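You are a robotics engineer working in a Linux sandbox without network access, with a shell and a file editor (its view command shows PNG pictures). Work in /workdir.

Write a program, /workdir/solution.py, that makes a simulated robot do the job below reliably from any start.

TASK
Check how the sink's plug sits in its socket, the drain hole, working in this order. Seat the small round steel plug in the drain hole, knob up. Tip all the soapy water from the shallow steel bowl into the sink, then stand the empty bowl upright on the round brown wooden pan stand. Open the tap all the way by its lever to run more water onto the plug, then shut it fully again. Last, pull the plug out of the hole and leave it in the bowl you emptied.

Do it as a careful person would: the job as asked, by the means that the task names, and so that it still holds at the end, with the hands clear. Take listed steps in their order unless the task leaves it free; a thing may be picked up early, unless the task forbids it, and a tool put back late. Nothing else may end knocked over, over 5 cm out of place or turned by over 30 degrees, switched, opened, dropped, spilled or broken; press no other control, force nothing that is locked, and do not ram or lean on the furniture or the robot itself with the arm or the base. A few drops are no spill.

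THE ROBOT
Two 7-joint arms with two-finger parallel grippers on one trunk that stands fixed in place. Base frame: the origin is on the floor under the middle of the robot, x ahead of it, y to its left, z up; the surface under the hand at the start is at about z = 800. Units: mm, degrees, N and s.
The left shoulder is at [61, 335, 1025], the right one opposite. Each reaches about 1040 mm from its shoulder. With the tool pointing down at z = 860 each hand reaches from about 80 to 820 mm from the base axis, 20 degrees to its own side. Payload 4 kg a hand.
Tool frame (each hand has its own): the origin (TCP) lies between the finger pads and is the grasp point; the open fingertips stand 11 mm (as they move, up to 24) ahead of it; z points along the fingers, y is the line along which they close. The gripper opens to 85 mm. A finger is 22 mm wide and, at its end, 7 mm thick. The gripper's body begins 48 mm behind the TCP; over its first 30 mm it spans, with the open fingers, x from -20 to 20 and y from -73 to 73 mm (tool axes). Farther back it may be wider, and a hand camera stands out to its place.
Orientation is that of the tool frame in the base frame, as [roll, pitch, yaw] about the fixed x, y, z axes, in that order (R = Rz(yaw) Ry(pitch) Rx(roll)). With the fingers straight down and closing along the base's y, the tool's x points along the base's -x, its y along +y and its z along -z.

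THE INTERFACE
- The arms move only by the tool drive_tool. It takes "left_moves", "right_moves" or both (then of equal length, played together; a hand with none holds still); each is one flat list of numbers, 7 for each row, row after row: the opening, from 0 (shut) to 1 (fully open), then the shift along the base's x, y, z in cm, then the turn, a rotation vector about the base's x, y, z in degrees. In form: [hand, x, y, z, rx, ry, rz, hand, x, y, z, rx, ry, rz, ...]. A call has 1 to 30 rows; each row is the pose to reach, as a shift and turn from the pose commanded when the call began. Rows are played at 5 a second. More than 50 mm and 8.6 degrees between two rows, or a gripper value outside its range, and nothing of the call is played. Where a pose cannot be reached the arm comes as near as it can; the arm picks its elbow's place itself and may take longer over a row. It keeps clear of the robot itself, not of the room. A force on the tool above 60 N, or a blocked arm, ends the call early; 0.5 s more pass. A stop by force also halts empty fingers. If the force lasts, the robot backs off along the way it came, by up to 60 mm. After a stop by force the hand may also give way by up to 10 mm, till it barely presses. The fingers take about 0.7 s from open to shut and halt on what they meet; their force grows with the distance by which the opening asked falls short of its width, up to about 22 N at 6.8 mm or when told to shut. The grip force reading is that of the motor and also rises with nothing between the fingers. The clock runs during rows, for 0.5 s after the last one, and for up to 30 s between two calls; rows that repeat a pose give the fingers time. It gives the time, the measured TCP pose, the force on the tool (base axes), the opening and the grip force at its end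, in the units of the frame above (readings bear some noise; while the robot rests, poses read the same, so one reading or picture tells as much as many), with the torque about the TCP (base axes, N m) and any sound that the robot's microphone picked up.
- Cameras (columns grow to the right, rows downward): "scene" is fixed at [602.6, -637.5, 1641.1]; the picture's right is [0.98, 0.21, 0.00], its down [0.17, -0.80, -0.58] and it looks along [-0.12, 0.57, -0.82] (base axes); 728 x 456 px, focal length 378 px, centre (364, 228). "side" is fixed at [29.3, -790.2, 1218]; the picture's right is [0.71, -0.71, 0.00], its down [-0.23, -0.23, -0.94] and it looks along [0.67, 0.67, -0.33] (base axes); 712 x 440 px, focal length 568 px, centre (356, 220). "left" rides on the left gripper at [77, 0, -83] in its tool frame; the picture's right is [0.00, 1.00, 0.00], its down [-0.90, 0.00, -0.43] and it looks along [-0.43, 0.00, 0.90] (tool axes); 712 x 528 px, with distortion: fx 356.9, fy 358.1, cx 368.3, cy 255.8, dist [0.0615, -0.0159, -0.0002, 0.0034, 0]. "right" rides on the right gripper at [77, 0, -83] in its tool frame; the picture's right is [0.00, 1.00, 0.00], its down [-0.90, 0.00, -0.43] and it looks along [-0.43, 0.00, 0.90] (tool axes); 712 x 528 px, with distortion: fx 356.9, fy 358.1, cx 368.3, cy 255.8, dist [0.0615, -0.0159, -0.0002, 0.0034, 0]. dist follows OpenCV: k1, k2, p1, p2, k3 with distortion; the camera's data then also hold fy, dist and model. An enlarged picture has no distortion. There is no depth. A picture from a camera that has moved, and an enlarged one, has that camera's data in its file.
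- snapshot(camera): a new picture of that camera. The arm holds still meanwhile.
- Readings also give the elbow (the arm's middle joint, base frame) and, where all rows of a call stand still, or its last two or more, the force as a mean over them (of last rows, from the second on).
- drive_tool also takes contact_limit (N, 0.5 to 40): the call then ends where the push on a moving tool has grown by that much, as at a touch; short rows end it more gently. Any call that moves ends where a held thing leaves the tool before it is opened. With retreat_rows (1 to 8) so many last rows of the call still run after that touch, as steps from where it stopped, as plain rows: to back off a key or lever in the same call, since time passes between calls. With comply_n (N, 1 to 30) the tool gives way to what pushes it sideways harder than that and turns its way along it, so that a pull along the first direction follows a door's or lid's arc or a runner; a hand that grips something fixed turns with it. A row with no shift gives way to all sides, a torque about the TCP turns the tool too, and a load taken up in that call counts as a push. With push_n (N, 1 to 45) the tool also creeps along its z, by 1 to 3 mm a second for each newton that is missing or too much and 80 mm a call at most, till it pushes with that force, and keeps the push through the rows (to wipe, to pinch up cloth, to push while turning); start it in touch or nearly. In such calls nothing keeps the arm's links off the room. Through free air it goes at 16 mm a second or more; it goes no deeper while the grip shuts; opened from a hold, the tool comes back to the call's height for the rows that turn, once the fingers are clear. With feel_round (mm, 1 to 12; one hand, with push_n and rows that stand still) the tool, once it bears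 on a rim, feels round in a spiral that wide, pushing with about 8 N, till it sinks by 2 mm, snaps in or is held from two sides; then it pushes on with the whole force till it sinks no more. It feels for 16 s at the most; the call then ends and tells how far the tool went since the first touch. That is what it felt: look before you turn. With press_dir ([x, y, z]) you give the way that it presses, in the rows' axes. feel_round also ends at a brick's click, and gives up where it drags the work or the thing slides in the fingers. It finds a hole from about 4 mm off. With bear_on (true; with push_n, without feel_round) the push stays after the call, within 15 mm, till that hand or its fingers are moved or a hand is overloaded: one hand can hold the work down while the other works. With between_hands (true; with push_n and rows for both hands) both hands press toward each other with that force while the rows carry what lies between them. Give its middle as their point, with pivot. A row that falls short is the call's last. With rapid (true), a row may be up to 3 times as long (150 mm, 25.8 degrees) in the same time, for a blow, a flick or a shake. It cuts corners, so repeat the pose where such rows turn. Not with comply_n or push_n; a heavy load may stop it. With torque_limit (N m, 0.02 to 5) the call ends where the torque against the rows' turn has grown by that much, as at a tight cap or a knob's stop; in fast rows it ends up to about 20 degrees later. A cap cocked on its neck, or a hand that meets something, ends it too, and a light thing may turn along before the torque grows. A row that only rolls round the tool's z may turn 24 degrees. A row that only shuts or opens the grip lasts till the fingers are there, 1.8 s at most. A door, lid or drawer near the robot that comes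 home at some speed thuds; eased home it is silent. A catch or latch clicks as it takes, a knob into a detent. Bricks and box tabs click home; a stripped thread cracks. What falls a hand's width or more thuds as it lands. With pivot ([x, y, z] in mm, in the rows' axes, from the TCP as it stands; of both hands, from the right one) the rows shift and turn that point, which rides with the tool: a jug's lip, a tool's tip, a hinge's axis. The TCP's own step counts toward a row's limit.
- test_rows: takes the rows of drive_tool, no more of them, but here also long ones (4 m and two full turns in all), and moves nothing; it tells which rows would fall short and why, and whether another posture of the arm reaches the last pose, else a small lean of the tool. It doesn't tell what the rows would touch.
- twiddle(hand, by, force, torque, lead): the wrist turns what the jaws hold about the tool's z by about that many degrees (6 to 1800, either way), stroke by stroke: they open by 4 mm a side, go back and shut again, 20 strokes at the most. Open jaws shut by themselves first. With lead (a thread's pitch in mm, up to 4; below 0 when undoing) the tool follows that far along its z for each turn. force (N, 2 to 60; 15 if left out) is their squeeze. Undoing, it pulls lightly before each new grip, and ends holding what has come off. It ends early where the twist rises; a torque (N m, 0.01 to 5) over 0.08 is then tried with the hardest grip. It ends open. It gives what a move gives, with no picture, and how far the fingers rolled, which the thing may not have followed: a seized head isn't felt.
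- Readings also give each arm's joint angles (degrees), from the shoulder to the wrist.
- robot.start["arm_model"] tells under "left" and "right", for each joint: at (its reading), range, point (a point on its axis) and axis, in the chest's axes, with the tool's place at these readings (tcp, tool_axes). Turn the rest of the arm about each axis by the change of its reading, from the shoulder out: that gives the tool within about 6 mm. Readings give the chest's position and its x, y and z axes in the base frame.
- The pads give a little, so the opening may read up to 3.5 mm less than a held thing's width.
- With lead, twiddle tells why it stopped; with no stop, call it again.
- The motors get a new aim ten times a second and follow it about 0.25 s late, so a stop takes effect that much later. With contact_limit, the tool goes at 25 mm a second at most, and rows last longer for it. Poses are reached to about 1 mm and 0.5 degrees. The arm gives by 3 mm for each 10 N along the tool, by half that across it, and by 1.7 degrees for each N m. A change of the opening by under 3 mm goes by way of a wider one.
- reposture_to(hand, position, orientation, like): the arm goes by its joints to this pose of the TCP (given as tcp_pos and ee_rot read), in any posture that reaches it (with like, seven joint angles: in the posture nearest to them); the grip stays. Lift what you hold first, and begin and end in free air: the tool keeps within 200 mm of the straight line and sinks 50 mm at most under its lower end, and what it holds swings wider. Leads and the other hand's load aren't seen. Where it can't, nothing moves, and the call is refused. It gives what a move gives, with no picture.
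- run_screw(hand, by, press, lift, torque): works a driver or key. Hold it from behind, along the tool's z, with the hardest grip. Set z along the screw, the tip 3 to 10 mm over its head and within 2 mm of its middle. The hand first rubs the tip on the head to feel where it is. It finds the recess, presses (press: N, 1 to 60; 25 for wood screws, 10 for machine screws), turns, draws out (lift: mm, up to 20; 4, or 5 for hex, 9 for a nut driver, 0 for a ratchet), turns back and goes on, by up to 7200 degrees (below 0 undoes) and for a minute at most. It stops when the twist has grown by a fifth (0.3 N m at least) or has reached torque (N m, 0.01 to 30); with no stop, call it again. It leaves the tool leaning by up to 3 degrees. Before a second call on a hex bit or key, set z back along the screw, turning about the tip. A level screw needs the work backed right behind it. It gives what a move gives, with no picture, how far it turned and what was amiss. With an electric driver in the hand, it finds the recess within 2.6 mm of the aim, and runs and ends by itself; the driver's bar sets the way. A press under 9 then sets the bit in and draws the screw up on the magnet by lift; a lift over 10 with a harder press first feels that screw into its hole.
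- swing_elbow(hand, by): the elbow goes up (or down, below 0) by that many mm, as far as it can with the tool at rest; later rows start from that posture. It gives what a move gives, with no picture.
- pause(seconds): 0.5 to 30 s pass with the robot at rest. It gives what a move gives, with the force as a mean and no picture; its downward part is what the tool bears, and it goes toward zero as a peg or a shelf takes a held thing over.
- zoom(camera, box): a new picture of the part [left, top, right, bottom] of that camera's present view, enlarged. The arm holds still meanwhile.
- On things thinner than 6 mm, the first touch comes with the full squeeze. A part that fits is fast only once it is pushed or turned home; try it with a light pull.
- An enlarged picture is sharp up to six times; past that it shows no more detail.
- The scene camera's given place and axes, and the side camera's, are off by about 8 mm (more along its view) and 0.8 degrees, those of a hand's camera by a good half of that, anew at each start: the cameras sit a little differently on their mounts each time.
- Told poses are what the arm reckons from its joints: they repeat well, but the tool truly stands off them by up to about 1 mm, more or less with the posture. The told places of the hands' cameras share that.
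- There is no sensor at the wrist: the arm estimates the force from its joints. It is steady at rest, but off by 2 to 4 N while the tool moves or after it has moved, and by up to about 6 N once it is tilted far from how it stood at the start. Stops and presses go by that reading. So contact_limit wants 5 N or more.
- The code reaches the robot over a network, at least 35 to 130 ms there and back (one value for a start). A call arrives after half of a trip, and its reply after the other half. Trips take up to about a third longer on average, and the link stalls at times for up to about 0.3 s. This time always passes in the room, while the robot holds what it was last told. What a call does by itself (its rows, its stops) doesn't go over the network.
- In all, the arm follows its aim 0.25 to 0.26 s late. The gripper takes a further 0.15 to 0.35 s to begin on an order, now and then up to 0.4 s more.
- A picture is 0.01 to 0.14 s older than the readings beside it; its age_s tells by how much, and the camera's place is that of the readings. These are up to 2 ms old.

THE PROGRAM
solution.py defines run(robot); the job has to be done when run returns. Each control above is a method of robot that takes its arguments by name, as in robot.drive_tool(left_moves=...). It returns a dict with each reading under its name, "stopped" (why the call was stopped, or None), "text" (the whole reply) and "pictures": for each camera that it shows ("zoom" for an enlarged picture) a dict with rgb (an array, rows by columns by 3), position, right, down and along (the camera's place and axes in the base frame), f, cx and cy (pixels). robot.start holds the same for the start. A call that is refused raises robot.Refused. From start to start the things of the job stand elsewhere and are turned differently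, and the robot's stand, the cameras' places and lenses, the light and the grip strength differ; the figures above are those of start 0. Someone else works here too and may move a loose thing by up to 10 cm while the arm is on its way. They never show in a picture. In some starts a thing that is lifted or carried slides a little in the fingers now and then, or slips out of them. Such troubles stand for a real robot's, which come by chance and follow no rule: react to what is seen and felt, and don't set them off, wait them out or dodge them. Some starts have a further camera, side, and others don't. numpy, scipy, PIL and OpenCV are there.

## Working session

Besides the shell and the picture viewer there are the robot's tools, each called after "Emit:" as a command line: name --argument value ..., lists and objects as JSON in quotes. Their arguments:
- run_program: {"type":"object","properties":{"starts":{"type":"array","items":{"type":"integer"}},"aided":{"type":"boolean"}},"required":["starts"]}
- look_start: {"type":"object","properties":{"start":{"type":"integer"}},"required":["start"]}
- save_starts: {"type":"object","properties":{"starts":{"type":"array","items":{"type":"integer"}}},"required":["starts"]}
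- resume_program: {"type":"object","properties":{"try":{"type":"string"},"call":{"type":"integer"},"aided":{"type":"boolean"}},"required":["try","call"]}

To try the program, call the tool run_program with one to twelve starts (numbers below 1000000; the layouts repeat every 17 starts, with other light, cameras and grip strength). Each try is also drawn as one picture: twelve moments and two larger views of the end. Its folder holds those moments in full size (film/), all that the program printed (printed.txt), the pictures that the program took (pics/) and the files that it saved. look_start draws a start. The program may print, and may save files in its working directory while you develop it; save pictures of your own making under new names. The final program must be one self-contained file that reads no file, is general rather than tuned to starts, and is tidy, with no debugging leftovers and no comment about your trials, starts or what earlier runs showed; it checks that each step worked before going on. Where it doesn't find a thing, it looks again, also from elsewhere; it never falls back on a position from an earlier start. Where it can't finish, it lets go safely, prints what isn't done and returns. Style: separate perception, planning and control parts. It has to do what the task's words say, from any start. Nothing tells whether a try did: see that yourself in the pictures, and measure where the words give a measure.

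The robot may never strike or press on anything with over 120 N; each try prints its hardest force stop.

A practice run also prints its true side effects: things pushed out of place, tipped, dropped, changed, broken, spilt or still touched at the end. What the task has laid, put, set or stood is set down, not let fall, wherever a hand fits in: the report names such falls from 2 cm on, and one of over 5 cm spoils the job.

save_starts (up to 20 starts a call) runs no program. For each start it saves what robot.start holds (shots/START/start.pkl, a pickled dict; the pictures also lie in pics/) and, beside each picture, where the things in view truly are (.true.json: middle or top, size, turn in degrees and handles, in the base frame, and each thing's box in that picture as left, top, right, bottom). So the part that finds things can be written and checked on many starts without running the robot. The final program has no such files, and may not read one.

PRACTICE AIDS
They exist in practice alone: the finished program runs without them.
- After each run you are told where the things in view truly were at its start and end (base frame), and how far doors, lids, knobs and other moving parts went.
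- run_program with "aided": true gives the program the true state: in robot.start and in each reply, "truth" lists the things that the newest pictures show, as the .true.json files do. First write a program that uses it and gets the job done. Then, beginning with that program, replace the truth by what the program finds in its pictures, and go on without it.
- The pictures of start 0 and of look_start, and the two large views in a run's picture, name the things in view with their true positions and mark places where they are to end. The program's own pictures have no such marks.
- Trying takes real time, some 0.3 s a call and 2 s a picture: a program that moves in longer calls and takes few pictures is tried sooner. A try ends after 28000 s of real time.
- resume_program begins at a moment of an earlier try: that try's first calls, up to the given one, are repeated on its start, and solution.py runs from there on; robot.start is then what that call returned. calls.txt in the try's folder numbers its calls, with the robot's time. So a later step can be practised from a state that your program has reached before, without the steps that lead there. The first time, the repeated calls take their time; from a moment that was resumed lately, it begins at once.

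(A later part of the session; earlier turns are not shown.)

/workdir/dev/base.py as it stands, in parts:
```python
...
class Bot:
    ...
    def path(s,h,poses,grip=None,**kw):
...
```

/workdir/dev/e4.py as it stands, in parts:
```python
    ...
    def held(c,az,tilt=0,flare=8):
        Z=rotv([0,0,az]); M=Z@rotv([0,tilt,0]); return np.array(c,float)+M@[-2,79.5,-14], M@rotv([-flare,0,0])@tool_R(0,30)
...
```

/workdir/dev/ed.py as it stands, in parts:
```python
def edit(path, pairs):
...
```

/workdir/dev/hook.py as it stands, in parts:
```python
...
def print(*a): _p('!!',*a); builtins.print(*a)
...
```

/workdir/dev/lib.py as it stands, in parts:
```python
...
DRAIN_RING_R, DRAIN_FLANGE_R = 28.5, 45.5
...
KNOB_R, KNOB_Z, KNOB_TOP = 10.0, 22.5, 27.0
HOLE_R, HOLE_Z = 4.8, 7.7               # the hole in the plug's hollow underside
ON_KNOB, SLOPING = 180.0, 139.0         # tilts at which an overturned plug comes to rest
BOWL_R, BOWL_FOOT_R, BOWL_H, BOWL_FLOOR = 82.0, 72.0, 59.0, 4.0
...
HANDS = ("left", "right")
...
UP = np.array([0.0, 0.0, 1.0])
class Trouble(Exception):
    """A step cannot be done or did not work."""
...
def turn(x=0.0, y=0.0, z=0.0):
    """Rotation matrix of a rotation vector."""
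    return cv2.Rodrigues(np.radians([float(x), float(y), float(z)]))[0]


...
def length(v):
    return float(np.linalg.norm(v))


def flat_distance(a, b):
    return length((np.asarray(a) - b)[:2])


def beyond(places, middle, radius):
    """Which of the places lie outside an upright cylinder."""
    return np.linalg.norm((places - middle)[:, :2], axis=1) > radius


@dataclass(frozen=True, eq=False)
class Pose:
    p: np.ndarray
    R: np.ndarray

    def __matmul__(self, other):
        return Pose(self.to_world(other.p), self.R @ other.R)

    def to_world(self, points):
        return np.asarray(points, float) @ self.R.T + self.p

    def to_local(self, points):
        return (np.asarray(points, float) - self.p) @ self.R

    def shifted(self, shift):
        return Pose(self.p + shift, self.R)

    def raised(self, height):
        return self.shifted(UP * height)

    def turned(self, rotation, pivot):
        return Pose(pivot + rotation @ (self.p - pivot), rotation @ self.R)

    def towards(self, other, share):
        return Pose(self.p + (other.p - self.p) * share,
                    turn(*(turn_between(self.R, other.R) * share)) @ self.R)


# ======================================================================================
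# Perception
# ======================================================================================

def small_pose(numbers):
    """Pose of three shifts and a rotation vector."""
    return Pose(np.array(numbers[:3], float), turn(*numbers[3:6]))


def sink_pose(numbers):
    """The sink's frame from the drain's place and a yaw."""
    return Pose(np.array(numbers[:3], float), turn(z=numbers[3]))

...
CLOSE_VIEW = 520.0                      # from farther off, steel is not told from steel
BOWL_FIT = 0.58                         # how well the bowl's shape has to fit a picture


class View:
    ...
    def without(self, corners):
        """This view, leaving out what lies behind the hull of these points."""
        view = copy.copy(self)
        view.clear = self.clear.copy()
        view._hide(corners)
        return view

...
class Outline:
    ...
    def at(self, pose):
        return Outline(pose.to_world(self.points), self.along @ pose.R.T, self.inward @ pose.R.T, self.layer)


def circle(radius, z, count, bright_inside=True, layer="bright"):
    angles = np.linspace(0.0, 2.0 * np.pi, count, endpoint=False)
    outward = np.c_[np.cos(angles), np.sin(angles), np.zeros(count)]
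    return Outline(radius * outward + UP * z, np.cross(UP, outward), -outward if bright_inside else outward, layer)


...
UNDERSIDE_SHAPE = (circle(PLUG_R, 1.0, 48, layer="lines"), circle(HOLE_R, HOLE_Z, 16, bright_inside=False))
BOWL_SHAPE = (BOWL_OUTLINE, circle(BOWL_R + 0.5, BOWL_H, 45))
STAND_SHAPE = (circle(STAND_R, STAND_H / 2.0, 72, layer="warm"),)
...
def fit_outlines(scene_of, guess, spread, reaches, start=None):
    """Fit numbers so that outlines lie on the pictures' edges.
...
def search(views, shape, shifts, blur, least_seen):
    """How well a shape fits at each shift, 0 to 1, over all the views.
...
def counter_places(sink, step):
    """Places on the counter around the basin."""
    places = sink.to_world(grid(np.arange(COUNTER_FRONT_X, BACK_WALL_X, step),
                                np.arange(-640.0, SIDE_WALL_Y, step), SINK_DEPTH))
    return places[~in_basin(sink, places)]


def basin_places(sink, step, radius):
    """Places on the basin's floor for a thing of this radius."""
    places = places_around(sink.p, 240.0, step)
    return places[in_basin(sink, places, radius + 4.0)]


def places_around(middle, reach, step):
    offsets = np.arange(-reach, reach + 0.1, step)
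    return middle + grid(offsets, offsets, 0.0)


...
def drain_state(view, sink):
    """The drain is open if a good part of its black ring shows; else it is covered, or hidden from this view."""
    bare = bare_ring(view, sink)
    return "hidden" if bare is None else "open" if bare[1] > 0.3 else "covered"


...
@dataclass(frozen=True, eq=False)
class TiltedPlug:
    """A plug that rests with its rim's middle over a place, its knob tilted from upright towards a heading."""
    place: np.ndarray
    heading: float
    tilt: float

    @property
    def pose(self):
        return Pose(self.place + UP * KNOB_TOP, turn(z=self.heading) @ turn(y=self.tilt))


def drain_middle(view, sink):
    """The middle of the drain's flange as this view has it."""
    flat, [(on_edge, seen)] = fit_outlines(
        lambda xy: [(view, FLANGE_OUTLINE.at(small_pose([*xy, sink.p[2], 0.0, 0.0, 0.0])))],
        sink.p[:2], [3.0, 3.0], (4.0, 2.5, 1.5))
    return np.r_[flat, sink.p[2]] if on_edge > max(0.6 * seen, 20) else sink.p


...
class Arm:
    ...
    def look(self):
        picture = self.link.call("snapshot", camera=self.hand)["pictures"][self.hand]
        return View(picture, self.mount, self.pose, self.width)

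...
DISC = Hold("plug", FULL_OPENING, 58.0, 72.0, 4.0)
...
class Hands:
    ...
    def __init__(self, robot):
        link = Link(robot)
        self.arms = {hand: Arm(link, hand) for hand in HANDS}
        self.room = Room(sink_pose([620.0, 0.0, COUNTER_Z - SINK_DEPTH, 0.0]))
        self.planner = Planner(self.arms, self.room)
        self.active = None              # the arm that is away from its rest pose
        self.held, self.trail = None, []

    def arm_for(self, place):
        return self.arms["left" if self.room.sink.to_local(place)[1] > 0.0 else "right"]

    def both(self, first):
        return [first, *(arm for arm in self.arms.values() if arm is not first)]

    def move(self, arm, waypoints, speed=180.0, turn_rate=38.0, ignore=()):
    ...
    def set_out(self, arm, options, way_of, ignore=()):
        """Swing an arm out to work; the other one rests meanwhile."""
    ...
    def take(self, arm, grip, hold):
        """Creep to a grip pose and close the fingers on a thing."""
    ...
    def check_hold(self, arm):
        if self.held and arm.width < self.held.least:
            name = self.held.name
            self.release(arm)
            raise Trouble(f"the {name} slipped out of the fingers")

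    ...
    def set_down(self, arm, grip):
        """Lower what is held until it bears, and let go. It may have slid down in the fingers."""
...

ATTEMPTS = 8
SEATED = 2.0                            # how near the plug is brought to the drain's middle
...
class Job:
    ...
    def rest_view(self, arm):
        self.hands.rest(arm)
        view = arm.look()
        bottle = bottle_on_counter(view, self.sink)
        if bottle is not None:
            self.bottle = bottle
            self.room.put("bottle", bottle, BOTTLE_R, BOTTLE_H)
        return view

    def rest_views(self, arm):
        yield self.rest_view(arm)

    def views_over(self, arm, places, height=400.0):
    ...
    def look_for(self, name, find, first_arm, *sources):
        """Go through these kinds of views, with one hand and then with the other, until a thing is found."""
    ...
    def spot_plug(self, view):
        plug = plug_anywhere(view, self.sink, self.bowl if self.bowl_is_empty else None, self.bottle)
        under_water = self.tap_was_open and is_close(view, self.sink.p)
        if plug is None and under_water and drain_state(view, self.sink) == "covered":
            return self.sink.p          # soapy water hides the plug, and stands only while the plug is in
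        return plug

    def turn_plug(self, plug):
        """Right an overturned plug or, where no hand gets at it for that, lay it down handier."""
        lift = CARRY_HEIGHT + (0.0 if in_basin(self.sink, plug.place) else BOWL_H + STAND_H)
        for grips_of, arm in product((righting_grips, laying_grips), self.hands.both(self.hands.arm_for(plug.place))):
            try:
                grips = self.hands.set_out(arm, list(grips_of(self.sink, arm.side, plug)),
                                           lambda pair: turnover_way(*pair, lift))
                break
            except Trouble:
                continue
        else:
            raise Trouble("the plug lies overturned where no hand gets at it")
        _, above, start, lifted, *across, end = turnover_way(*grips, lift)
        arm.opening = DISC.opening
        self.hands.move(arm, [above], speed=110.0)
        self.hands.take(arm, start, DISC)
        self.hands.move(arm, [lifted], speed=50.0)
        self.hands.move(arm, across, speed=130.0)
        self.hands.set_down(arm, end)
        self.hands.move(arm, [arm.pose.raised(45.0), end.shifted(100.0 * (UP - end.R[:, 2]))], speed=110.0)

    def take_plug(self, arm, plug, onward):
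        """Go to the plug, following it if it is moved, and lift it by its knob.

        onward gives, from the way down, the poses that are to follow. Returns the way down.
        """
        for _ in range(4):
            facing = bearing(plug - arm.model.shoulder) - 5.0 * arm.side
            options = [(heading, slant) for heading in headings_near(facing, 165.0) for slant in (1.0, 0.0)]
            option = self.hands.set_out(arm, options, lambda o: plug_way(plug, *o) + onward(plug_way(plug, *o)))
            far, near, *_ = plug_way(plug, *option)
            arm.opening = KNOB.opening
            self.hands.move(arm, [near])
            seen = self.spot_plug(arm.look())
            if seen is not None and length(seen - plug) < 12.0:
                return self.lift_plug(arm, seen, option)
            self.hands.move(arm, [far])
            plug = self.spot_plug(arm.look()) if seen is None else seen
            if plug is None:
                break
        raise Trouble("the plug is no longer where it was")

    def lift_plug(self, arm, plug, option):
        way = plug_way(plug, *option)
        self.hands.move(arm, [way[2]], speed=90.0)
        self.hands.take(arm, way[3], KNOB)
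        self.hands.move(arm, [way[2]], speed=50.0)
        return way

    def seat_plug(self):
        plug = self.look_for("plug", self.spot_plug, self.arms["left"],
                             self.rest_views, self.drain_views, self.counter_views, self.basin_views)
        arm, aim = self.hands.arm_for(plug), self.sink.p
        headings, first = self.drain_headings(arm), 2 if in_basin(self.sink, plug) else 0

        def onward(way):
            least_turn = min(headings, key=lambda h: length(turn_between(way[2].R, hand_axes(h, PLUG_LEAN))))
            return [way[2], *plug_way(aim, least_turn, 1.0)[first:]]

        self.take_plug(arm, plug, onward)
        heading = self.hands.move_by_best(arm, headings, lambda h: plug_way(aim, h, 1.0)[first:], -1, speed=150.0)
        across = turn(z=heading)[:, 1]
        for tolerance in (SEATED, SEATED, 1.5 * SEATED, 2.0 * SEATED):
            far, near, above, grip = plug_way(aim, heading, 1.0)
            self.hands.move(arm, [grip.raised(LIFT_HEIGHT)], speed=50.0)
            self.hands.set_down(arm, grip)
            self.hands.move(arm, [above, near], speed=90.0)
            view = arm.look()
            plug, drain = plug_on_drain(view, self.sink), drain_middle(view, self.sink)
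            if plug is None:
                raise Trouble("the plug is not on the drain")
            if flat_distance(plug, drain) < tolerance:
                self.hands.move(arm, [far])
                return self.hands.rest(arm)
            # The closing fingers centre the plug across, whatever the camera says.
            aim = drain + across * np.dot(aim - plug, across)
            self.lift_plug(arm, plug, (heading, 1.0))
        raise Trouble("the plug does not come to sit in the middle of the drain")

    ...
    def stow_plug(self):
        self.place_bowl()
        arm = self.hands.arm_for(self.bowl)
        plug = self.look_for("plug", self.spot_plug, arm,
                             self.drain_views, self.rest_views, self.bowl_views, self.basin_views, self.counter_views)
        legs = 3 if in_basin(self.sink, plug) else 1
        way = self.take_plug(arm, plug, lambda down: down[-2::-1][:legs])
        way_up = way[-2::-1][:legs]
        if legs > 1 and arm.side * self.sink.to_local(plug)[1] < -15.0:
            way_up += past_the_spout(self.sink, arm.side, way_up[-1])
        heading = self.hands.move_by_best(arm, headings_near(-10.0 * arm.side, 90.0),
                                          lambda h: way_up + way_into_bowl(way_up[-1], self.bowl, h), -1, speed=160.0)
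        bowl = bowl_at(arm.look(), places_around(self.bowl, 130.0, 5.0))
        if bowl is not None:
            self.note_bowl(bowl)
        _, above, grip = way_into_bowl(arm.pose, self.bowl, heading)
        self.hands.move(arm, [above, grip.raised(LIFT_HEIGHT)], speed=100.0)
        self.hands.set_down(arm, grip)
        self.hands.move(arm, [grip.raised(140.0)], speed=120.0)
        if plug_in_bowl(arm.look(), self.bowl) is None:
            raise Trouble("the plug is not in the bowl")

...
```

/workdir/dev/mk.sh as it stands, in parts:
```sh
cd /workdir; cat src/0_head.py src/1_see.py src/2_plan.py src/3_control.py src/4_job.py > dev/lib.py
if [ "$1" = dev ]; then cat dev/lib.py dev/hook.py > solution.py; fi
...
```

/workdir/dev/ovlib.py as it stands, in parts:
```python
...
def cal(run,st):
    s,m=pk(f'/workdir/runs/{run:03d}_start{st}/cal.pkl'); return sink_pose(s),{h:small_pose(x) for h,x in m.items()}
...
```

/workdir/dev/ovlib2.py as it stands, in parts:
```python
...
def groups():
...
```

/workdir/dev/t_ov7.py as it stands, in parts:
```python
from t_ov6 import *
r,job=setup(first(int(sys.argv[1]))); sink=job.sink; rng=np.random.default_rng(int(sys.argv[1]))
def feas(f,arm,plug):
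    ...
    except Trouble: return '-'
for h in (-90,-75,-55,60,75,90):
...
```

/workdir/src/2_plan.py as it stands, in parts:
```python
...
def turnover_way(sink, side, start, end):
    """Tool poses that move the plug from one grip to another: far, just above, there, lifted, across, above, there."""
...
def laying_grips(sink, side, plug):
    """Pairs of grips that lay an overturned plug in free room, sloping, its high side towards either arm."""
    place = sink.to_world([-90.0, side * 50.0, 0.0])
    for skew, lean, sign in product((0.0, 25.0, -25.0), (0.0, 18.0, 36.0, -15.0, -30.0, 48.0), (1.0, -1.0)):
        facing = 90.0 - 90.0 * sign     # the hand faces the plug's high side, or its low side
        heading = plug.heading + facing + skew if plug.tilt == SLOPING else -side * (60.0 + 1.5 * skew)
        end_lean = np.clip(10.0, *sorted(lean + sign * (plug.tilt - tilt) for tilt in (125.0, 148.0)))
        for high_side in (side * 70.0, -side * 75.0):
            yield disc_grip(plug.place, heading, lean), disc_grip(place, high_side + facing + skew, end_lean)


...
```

```bash
cd /workdir && python - <<'E'
import sys; sys.path.insert(0,'dev')
from ed import edit
edit('2_plan.py',[('''        heading = plug.heading + facing + skew if plug.tilt == SLOPING else -side * (60.0 + 1.5 * skew)
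''','''        heading = plug.heading + facing + skew if plug.tilt == SLOPING else -side * (60.0 + 1.5 * skew)
        off_high_side = facing + skew if plug.tilt == SLOPING else facing
'''),('high_side + facing + skew, end_lean','high_side + off_high_side, end_lean')])
edit('1_see.py',[(('@dataclass(frozen=True, eq=False)\nclass TiltedPlug','def drain_middle'),'''@dataclass(frozen=True, eq=False)
class OverturnedPlug:
    """A plug that lies underside up on a place: level on its knob, or sloping up towards a heading."""
    place: np.ndarray
    heading: float
    tilt: float

    @property
    def shape(self):
        pose = Pose(self.place + UP * KNOB_TOP, turn(z=self.heading) @ turn(y=self.tilt))
        return [outline.at(pose) for outline in UNDERSIDE_SHAPE]


def fit_underside(view, hole, heading, tilt):
    """The overturned plug that best fits the edges around a hole, from this first guess, and how well (0 to 1)."""
    def plug_of(numbers):
        return OverturnedPlug(np.r_[numbers[:2], hole[2]], numbers[2], tilt)

    middle = hole - HOLE_Z * np.sin(np.radians(tilt)) * turn(z=heading)[:, 0]
    numbers, support = fit_outlines(lambda trial: [(view, outline) for outline in plug_of(trial).shape],
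                                    [*middle[:2], heading], [3.0, 3.0, 20.0], (4.0, 2.5, 1.5))
    plug, (on_edge, seen) = plug_of(numbers), np.sum(support, axis=0)
    votes = [search([view], [outline], np.zeros((1, 3)), 1.4, 0.6)[0] for outline in plug.shape]
    return plug, (on_edge / max(seen, 40) + sum(votes)) / 3.0


def overturned_plug(view, sink, bowl):
    """The plug if it lies overturned in the basin, on the counter or in the bowl; else None."""
    places = [basin_places(sink, 3.0, 20.0), counter_places(sink, 3.0)]
    if bowl is not None:
        places[1:] = places[1][beyond(places[1], bowl, BOWL_R)], places_around(bowl + UP * BOWL_FLOOR, 45.0, 3.0)
    places = np.vstack(places)
    if drain_state(view, sink) == "open":
        view = view.without(circle(DRAIN_RING_R + 4.0, 0.0, 24).at(sink).points)
    holes = search([view], HOLE_SHAPE, places, 3.0, 0.75)
    holes[np.linalg.norm(places - view.camera.p, axis=1) > CLOSE_VIEW] = -1.0
    guesses, fits = [(0.0, ON_KNOB), *((heading, SLOPING) for heading in np.arange(0.0, 360.0, 40.0))], []
    for _ in range(4):
        hole = places[np.argmax(holes)]
        holes[~beyond(places, hole, 15.0)] = -1.0
        fits += [fit_underside(view, hole, *guess) for guess in guesses]
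    plug, fit = max(fits, key=lambda entry: entry[1])
    return plug if fit > UNDERSIDE_FIT else None


'''),('''BOWL_SHAPE = (''','''HOLE_SHAPE = (circle(HOLE_R, KNOB_TOP - HOLE_Z, 16, bright_inside=False),)
BOWL_SHAPE = ('''),('''fit a picture
''','''fit a picture
UNDERSIDE_FIT = 0.6                     # the same for the plug's underside
''')])
edit('4_job.py',[('''        self.held, self.trail = None, []

    def arm_for''','''        self.held, self.trail = None, []
        self.dropped = set()            # the names of things that have slipped out

    def arm_for'''),('''            name = self.held.name
''','''            name = self.held.name
            self.dropped.add(name)
'''),
(('    def turn_plug(self, plug):','    def take_plug'),'''    def spot_overturned(self, view):
        if "plug" not in self.hands.dropped:
            return None
        return overturned_plug(view, self.sink, self.bowl if self.bowl_is_empty else None)

    def glimpse_plug(self, view):
        """Where the plug lies, whichever way up; or None."""
        overturned = self.spot_overturned(view)
        return self.spot_plug(view) if overturned is None else overturned.place

    def turn_plug(self, plug):
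        """Right an overturned plug or, where no hand gets at it for that, lay it down handier."""
        for grips_of, arm in product((righting_grips, laying_grips), self.hands.both(self.hands.arm_for(plug.place))):
            try:
                grips = self.hands.set_out(arm, list(grips_of(self.sink, arm.side, plug)),
                                           lambda pair: turnover_way(self.sink, arm.side, *pair))
                break
            except Trouble:
                continue
        else:
            raise Trouble("the plug lies overturned where no hand gets at it")
        _, above, start, lifted, *across, end = turnover_way(self.sink, arm.side, *grips)
        arm.opening = DISC.opening
        self.hands.move(arm, [above], speed=110.0)
        self.hands.take(arm, start, DISC)
        self.hands.move(arm, [lifted], speed=50.0)
        self.hands.move(arm, across, speed=130.0)
        self.hands.set_down(arm, end)

'''),
('''            seen = self.spot_plug(arm.look())
            if seen is not None and length(seen - plug) < 12.0:
                return self.lift_plug(arm, seen, option)
            self.hands.move(arm, [far])
            plug = self.spot_plug(arm.look()) if seen is None else seen
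''','''            view = arm.look()
            overturned, seen = self.spot_overturned(view), self.spot_plug(view)
            if overturned is None and seen is not None and length(seen - plug) < 12.0:
                return self.lift_plug(arm, seen, option)
            self.hands.move(arm, [far])
            if overturned is not None:
                self.turn_plug(overturned)
                raise Trouble("the plug lay overturned, and had to be turned first")
            plug = self.glimpse_plug(arm.look()) if seen is None else seen
'''),
('''self.look_for("plug", self.spot_plug, self.arms["left"],''','''self.look_for("plug", self.glimpse_plug, self.arms["left"],'''),
('''self.look_for("plug", self.spot_plug, arm,''','''self.look_for("plug", self.glimpse_plug, arm,'''),
('ATTEMPTS = 8','ATTEMPTS = 10')])
E
sh dev/mk.sh; cd dev; sed -i 's/TiltedPlug/OverturnedPlug/g' ovlib2.py t_ov7.py e50.py; cat > t_ov11.py <<'E'
from ovlib2 import *
import lib,time,os
lib.UNDERSIDE_FIT=-9
last={}
_f=lib.fit_underside
def fu(*a):
    r=_f(*a)
    if r[1]>last.get('f',-9): last['f']=r[1]
    return r
lib.fit_underside=fu
def det(v,sink,bowl=None):
    last.clear(); t=time.time(); p=lib.overturned_plug(v,sink,bowl); return p,last['f'],time.time()-t
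if __name__=='__main__':
  if sys.argv[1]=='pos':
    for sink,t,vs in groups():
      for v in vs:
        p,f,dt=det(v,sink)
        print(v.name,v.tag,f'd{length(v.camera.p-t.place):.0f} F{f:.2f} tilt {p.tilt:.0f}/{t.tilt:.0f} err {flat_distance(p.place,t.place):.0f} {(p.heading-t.heading+180)%360-180:.0f} {dt:.1f}s',flush=True)
  else:
    for d in sorted(sum((glob.glob('/workdir/runs/'+g+'_start*') for g in sys.argv[2].split(',')),[])):
      run,st=int(d.split('/')[-1][:3]),int(d.split('start')[1])
      if not os.path.exists(d+'/cal.pkl'): continue
      L=log(run,st); sink,M=cal(run,st)
      for k,e in enumerate(L):
        cam=list(e[1])[0]
        if cam not in HANDS or e[0] not in sys.argv[3].split(','): continue
        t=e[3].get('plug')
        if t and t['tilt']>20: continue
        v=V(e,cam,M[cam]); p,f,dt=det(v,sink)
        print(f'F{f:.2f} {run}/{st}/{k}',e[0],p.tilt,(p.place-sink.p),None if not t else round(flat_distance(p.place,np.array(t['centre']))),flush=True)
E
(python t_ov11.py pos > /tmp/a.txt & timeout 500 python t_ov11.py neg 023,040,042 take_plug,drain_views > /tmp/b.txt; wait); cat /tmp/a.txt; wc -l /tmp/b.txt; sort -r /tmp/b.txt | head -20
```

```text
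45/0/9 drain_views d365 F0.65 tilt 139/139 err 2 -4 1.4s
45/0/10 views_over d296 F0.24 tilt 139/139 err 31 -151 1.6s
45/0/11 views_over d318 F0.70 tilt 139/139 err 2 23 1.5s
45/0/12 views_over d318 F0.69 tilt 139/139 err 2 10 1.6s
45/0/13 drain_views d360 F0.69 tilt 139/139 err 3 -3 1.6s
45/0/14 views_over d293 F0.67 tilt 139/139 err 1 11 1.6s
45/3/8 drain_views d365 F0.77 tilt 139/139 err 1 0 1.6s
45/3/9 views_over d303 F0.76 tilt 139/139 err 1 1 1.6s
45/3/10 views_over d324 F0.65 tilt 139/139 err 1 1 1.7s
45/3/11 views_over d324 F0.65 tilt 139/139 err 1 2 1.7s
45/3/12 drain_views d367 F0.67 tilt 139/139 err 1 4 1.6s
45/3/13 views_over d308 F0.71 tilt 139/139 err 1 6 1.6s
45/3/14 drain_views d360 F0.76 tilt 139/139 err 2 -4 1.6s
45/3/15 views_over d303 F0.80 tilt 139/139 err 2 -6 1.6s
45/3/16 drain_views d361 F0.69 tilt 139/139 err 0 2 1.5s
45/3/17 views_over d303 F0.75 tilt 139/139 err 1 -2 1.6s
45/3/18 drain_views d359 F0.50 tilt 139/139 err 1 -7 1.6s
45/3/19 views_over d304 F0.36 tilt 139/139 err 23 -33 1.5s
45/3/20 views_over d324 F0.76 tilt 139/139 err 2 -25 1.6s
45/3/21 views_over d325 F0.61 tilt 139/139 err 3 17 1.5s
45/3/22 drain_views d366 F0.71 tilt 139/139 err 2 -8 1.4s
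45/3/23 views_over d308 F0.73 tilt 139/139 err 2 12 1.3s
45/3/24 drain_views d365 F0.80 tilt 139/139 err 2 -11 1.4s
45/3/25 views_over d308 F0.77 tilt 139/139 err 1 5 1.4s
19/6/37  d364 F0.75 tilt 139/139 err 1 1 1.4s
19/6/40 basin_views d356 F0.80 tilt 139/139 err 1 8 1.4s
19/6/41 close_views d418 F0.77 tilt 139/139 err 1 2 1.5s
19/6/42 close_views d412 F0.33 tilt 139/139 err 293 76 1.5s
19/6/43 close_views d459 F0.68 tilt 139/139 err 2 1 1.6s
19/6/44 close_views d463 F0.73 tilt 139/139 err 1 11 1.6s
19/12/9  d344 F0.74 tilt 139/180 err 7 -156 1.7s
19/12/12 basin_views d367 F0.36 tilt 139/180 err 333 116 1.5s
19/12/13 close_views d398 F0.78 tilt 180/180 err 1 -17 1.6s
19/12/14 close_views d404 F0.83 tilt 180/180 err 0 13 1.5s
19/12/15 close_views d487 F0.74 tilt 180/180 err 3 0 1.5s
19/12/16 close_views d511 F0.71 tilt 180/180 err 2 4 1.5s
76 /tmp/b.txt
F0.69 42/12/6 take_plug 139.0 [-114.4  305.3  170. ] 2
F0.68 23/63/6 take_plug 139.0 [-113.2  305.2  170. ] 1
F0.67 40/128/6 take_plug 139.0 [-163.7  385.2  170. ] 4
F0.67 23/70/26 take_plug 139.0 [-8.4  8.5  0. ] 64
F0.64 40/93/6 take_plug 139.0 [-310.9  398.   170. ] 9
F0.63 23/60/6 take_plug 139.0 [-166.   388.3  170. ] 2
F0.62 40/133/6 take_plug 139.0 [-298.7  407.8  170. ] 1
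F0.59 40/127/18 take_plug 180.0 [-236.9  275.2  170. ] 3
F0.53 42/12/24 take_plug 139.0 [-9.8  3.   0. ] 9
F0.52 40/128/21 take_plug 139.0 [-7.8  0.8  0. ] 8
F0.52 23/71/20 drain_views 139.0 [-4.6 -5.   0. ] 8
F0.52 23/67/6 take_plug 139.0 [-230.2  349.4  170. ] 8
F0.52 23/63/22 take_plug 139.0 [-6.3 -0.1  0. ] 9
F0.51 23/71/21 take_plug 139.0 [-8.1  2.8  0. ] 10
F0.50 23/70/21 drain_views 139.0 [-4.  -6.6  0. ] 9
F0.50 23/65/21 take_plug 139.0 [-6.4  2.3  0. ] 8
F0.49 42/15/24 take_plug 139.0 [-6.7  1.6  0. ] 8
F0.49 23/64/6 take_plug 139.0 [209.5 437.  170. ] 214
F0.48 42/12/28 take_plug 139.0 [ 30.5 -96.8   0. ] 5
F0.48 23/69/21 take_plug 139.0 [-8.6 -9.   0. ] 12
```

```bash
cd /workdir; ls; md5sum solution.py dev/solution_042.py; wc -l src/*.py; cat dev/mk.sh; ls runs | tail -8
```

```text
dev
out.txt
pics
runs
shots
solution.py
src
start0
view
d3e79ec76dfa104fd93d567eb4f06b28  solution.py
fad4a39dcc7b5e5b50c3023422d4032a  dev/solution_042.py
  107 src/0_head.py
  518 src/1_see.py
  419 src/2_plan.py
  114 src/3_control.py
  632 src/4_job.py
 1790 total
cd /workdir; cat src/0_head.py src/1_see.py src/2_plan.py src/3_control.py src/4_job.py > dev/lib.py
if [ "$1" = dev ]; then cat dev/lib.py dev/hook.py > solution.py; fi
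if [ "$1" = final ]; then cp dev/lib.py solution.py; fi
043_start147
044_start148
044_start149
044_start150
044_start151
044_start152
045_start0
045_start3
```

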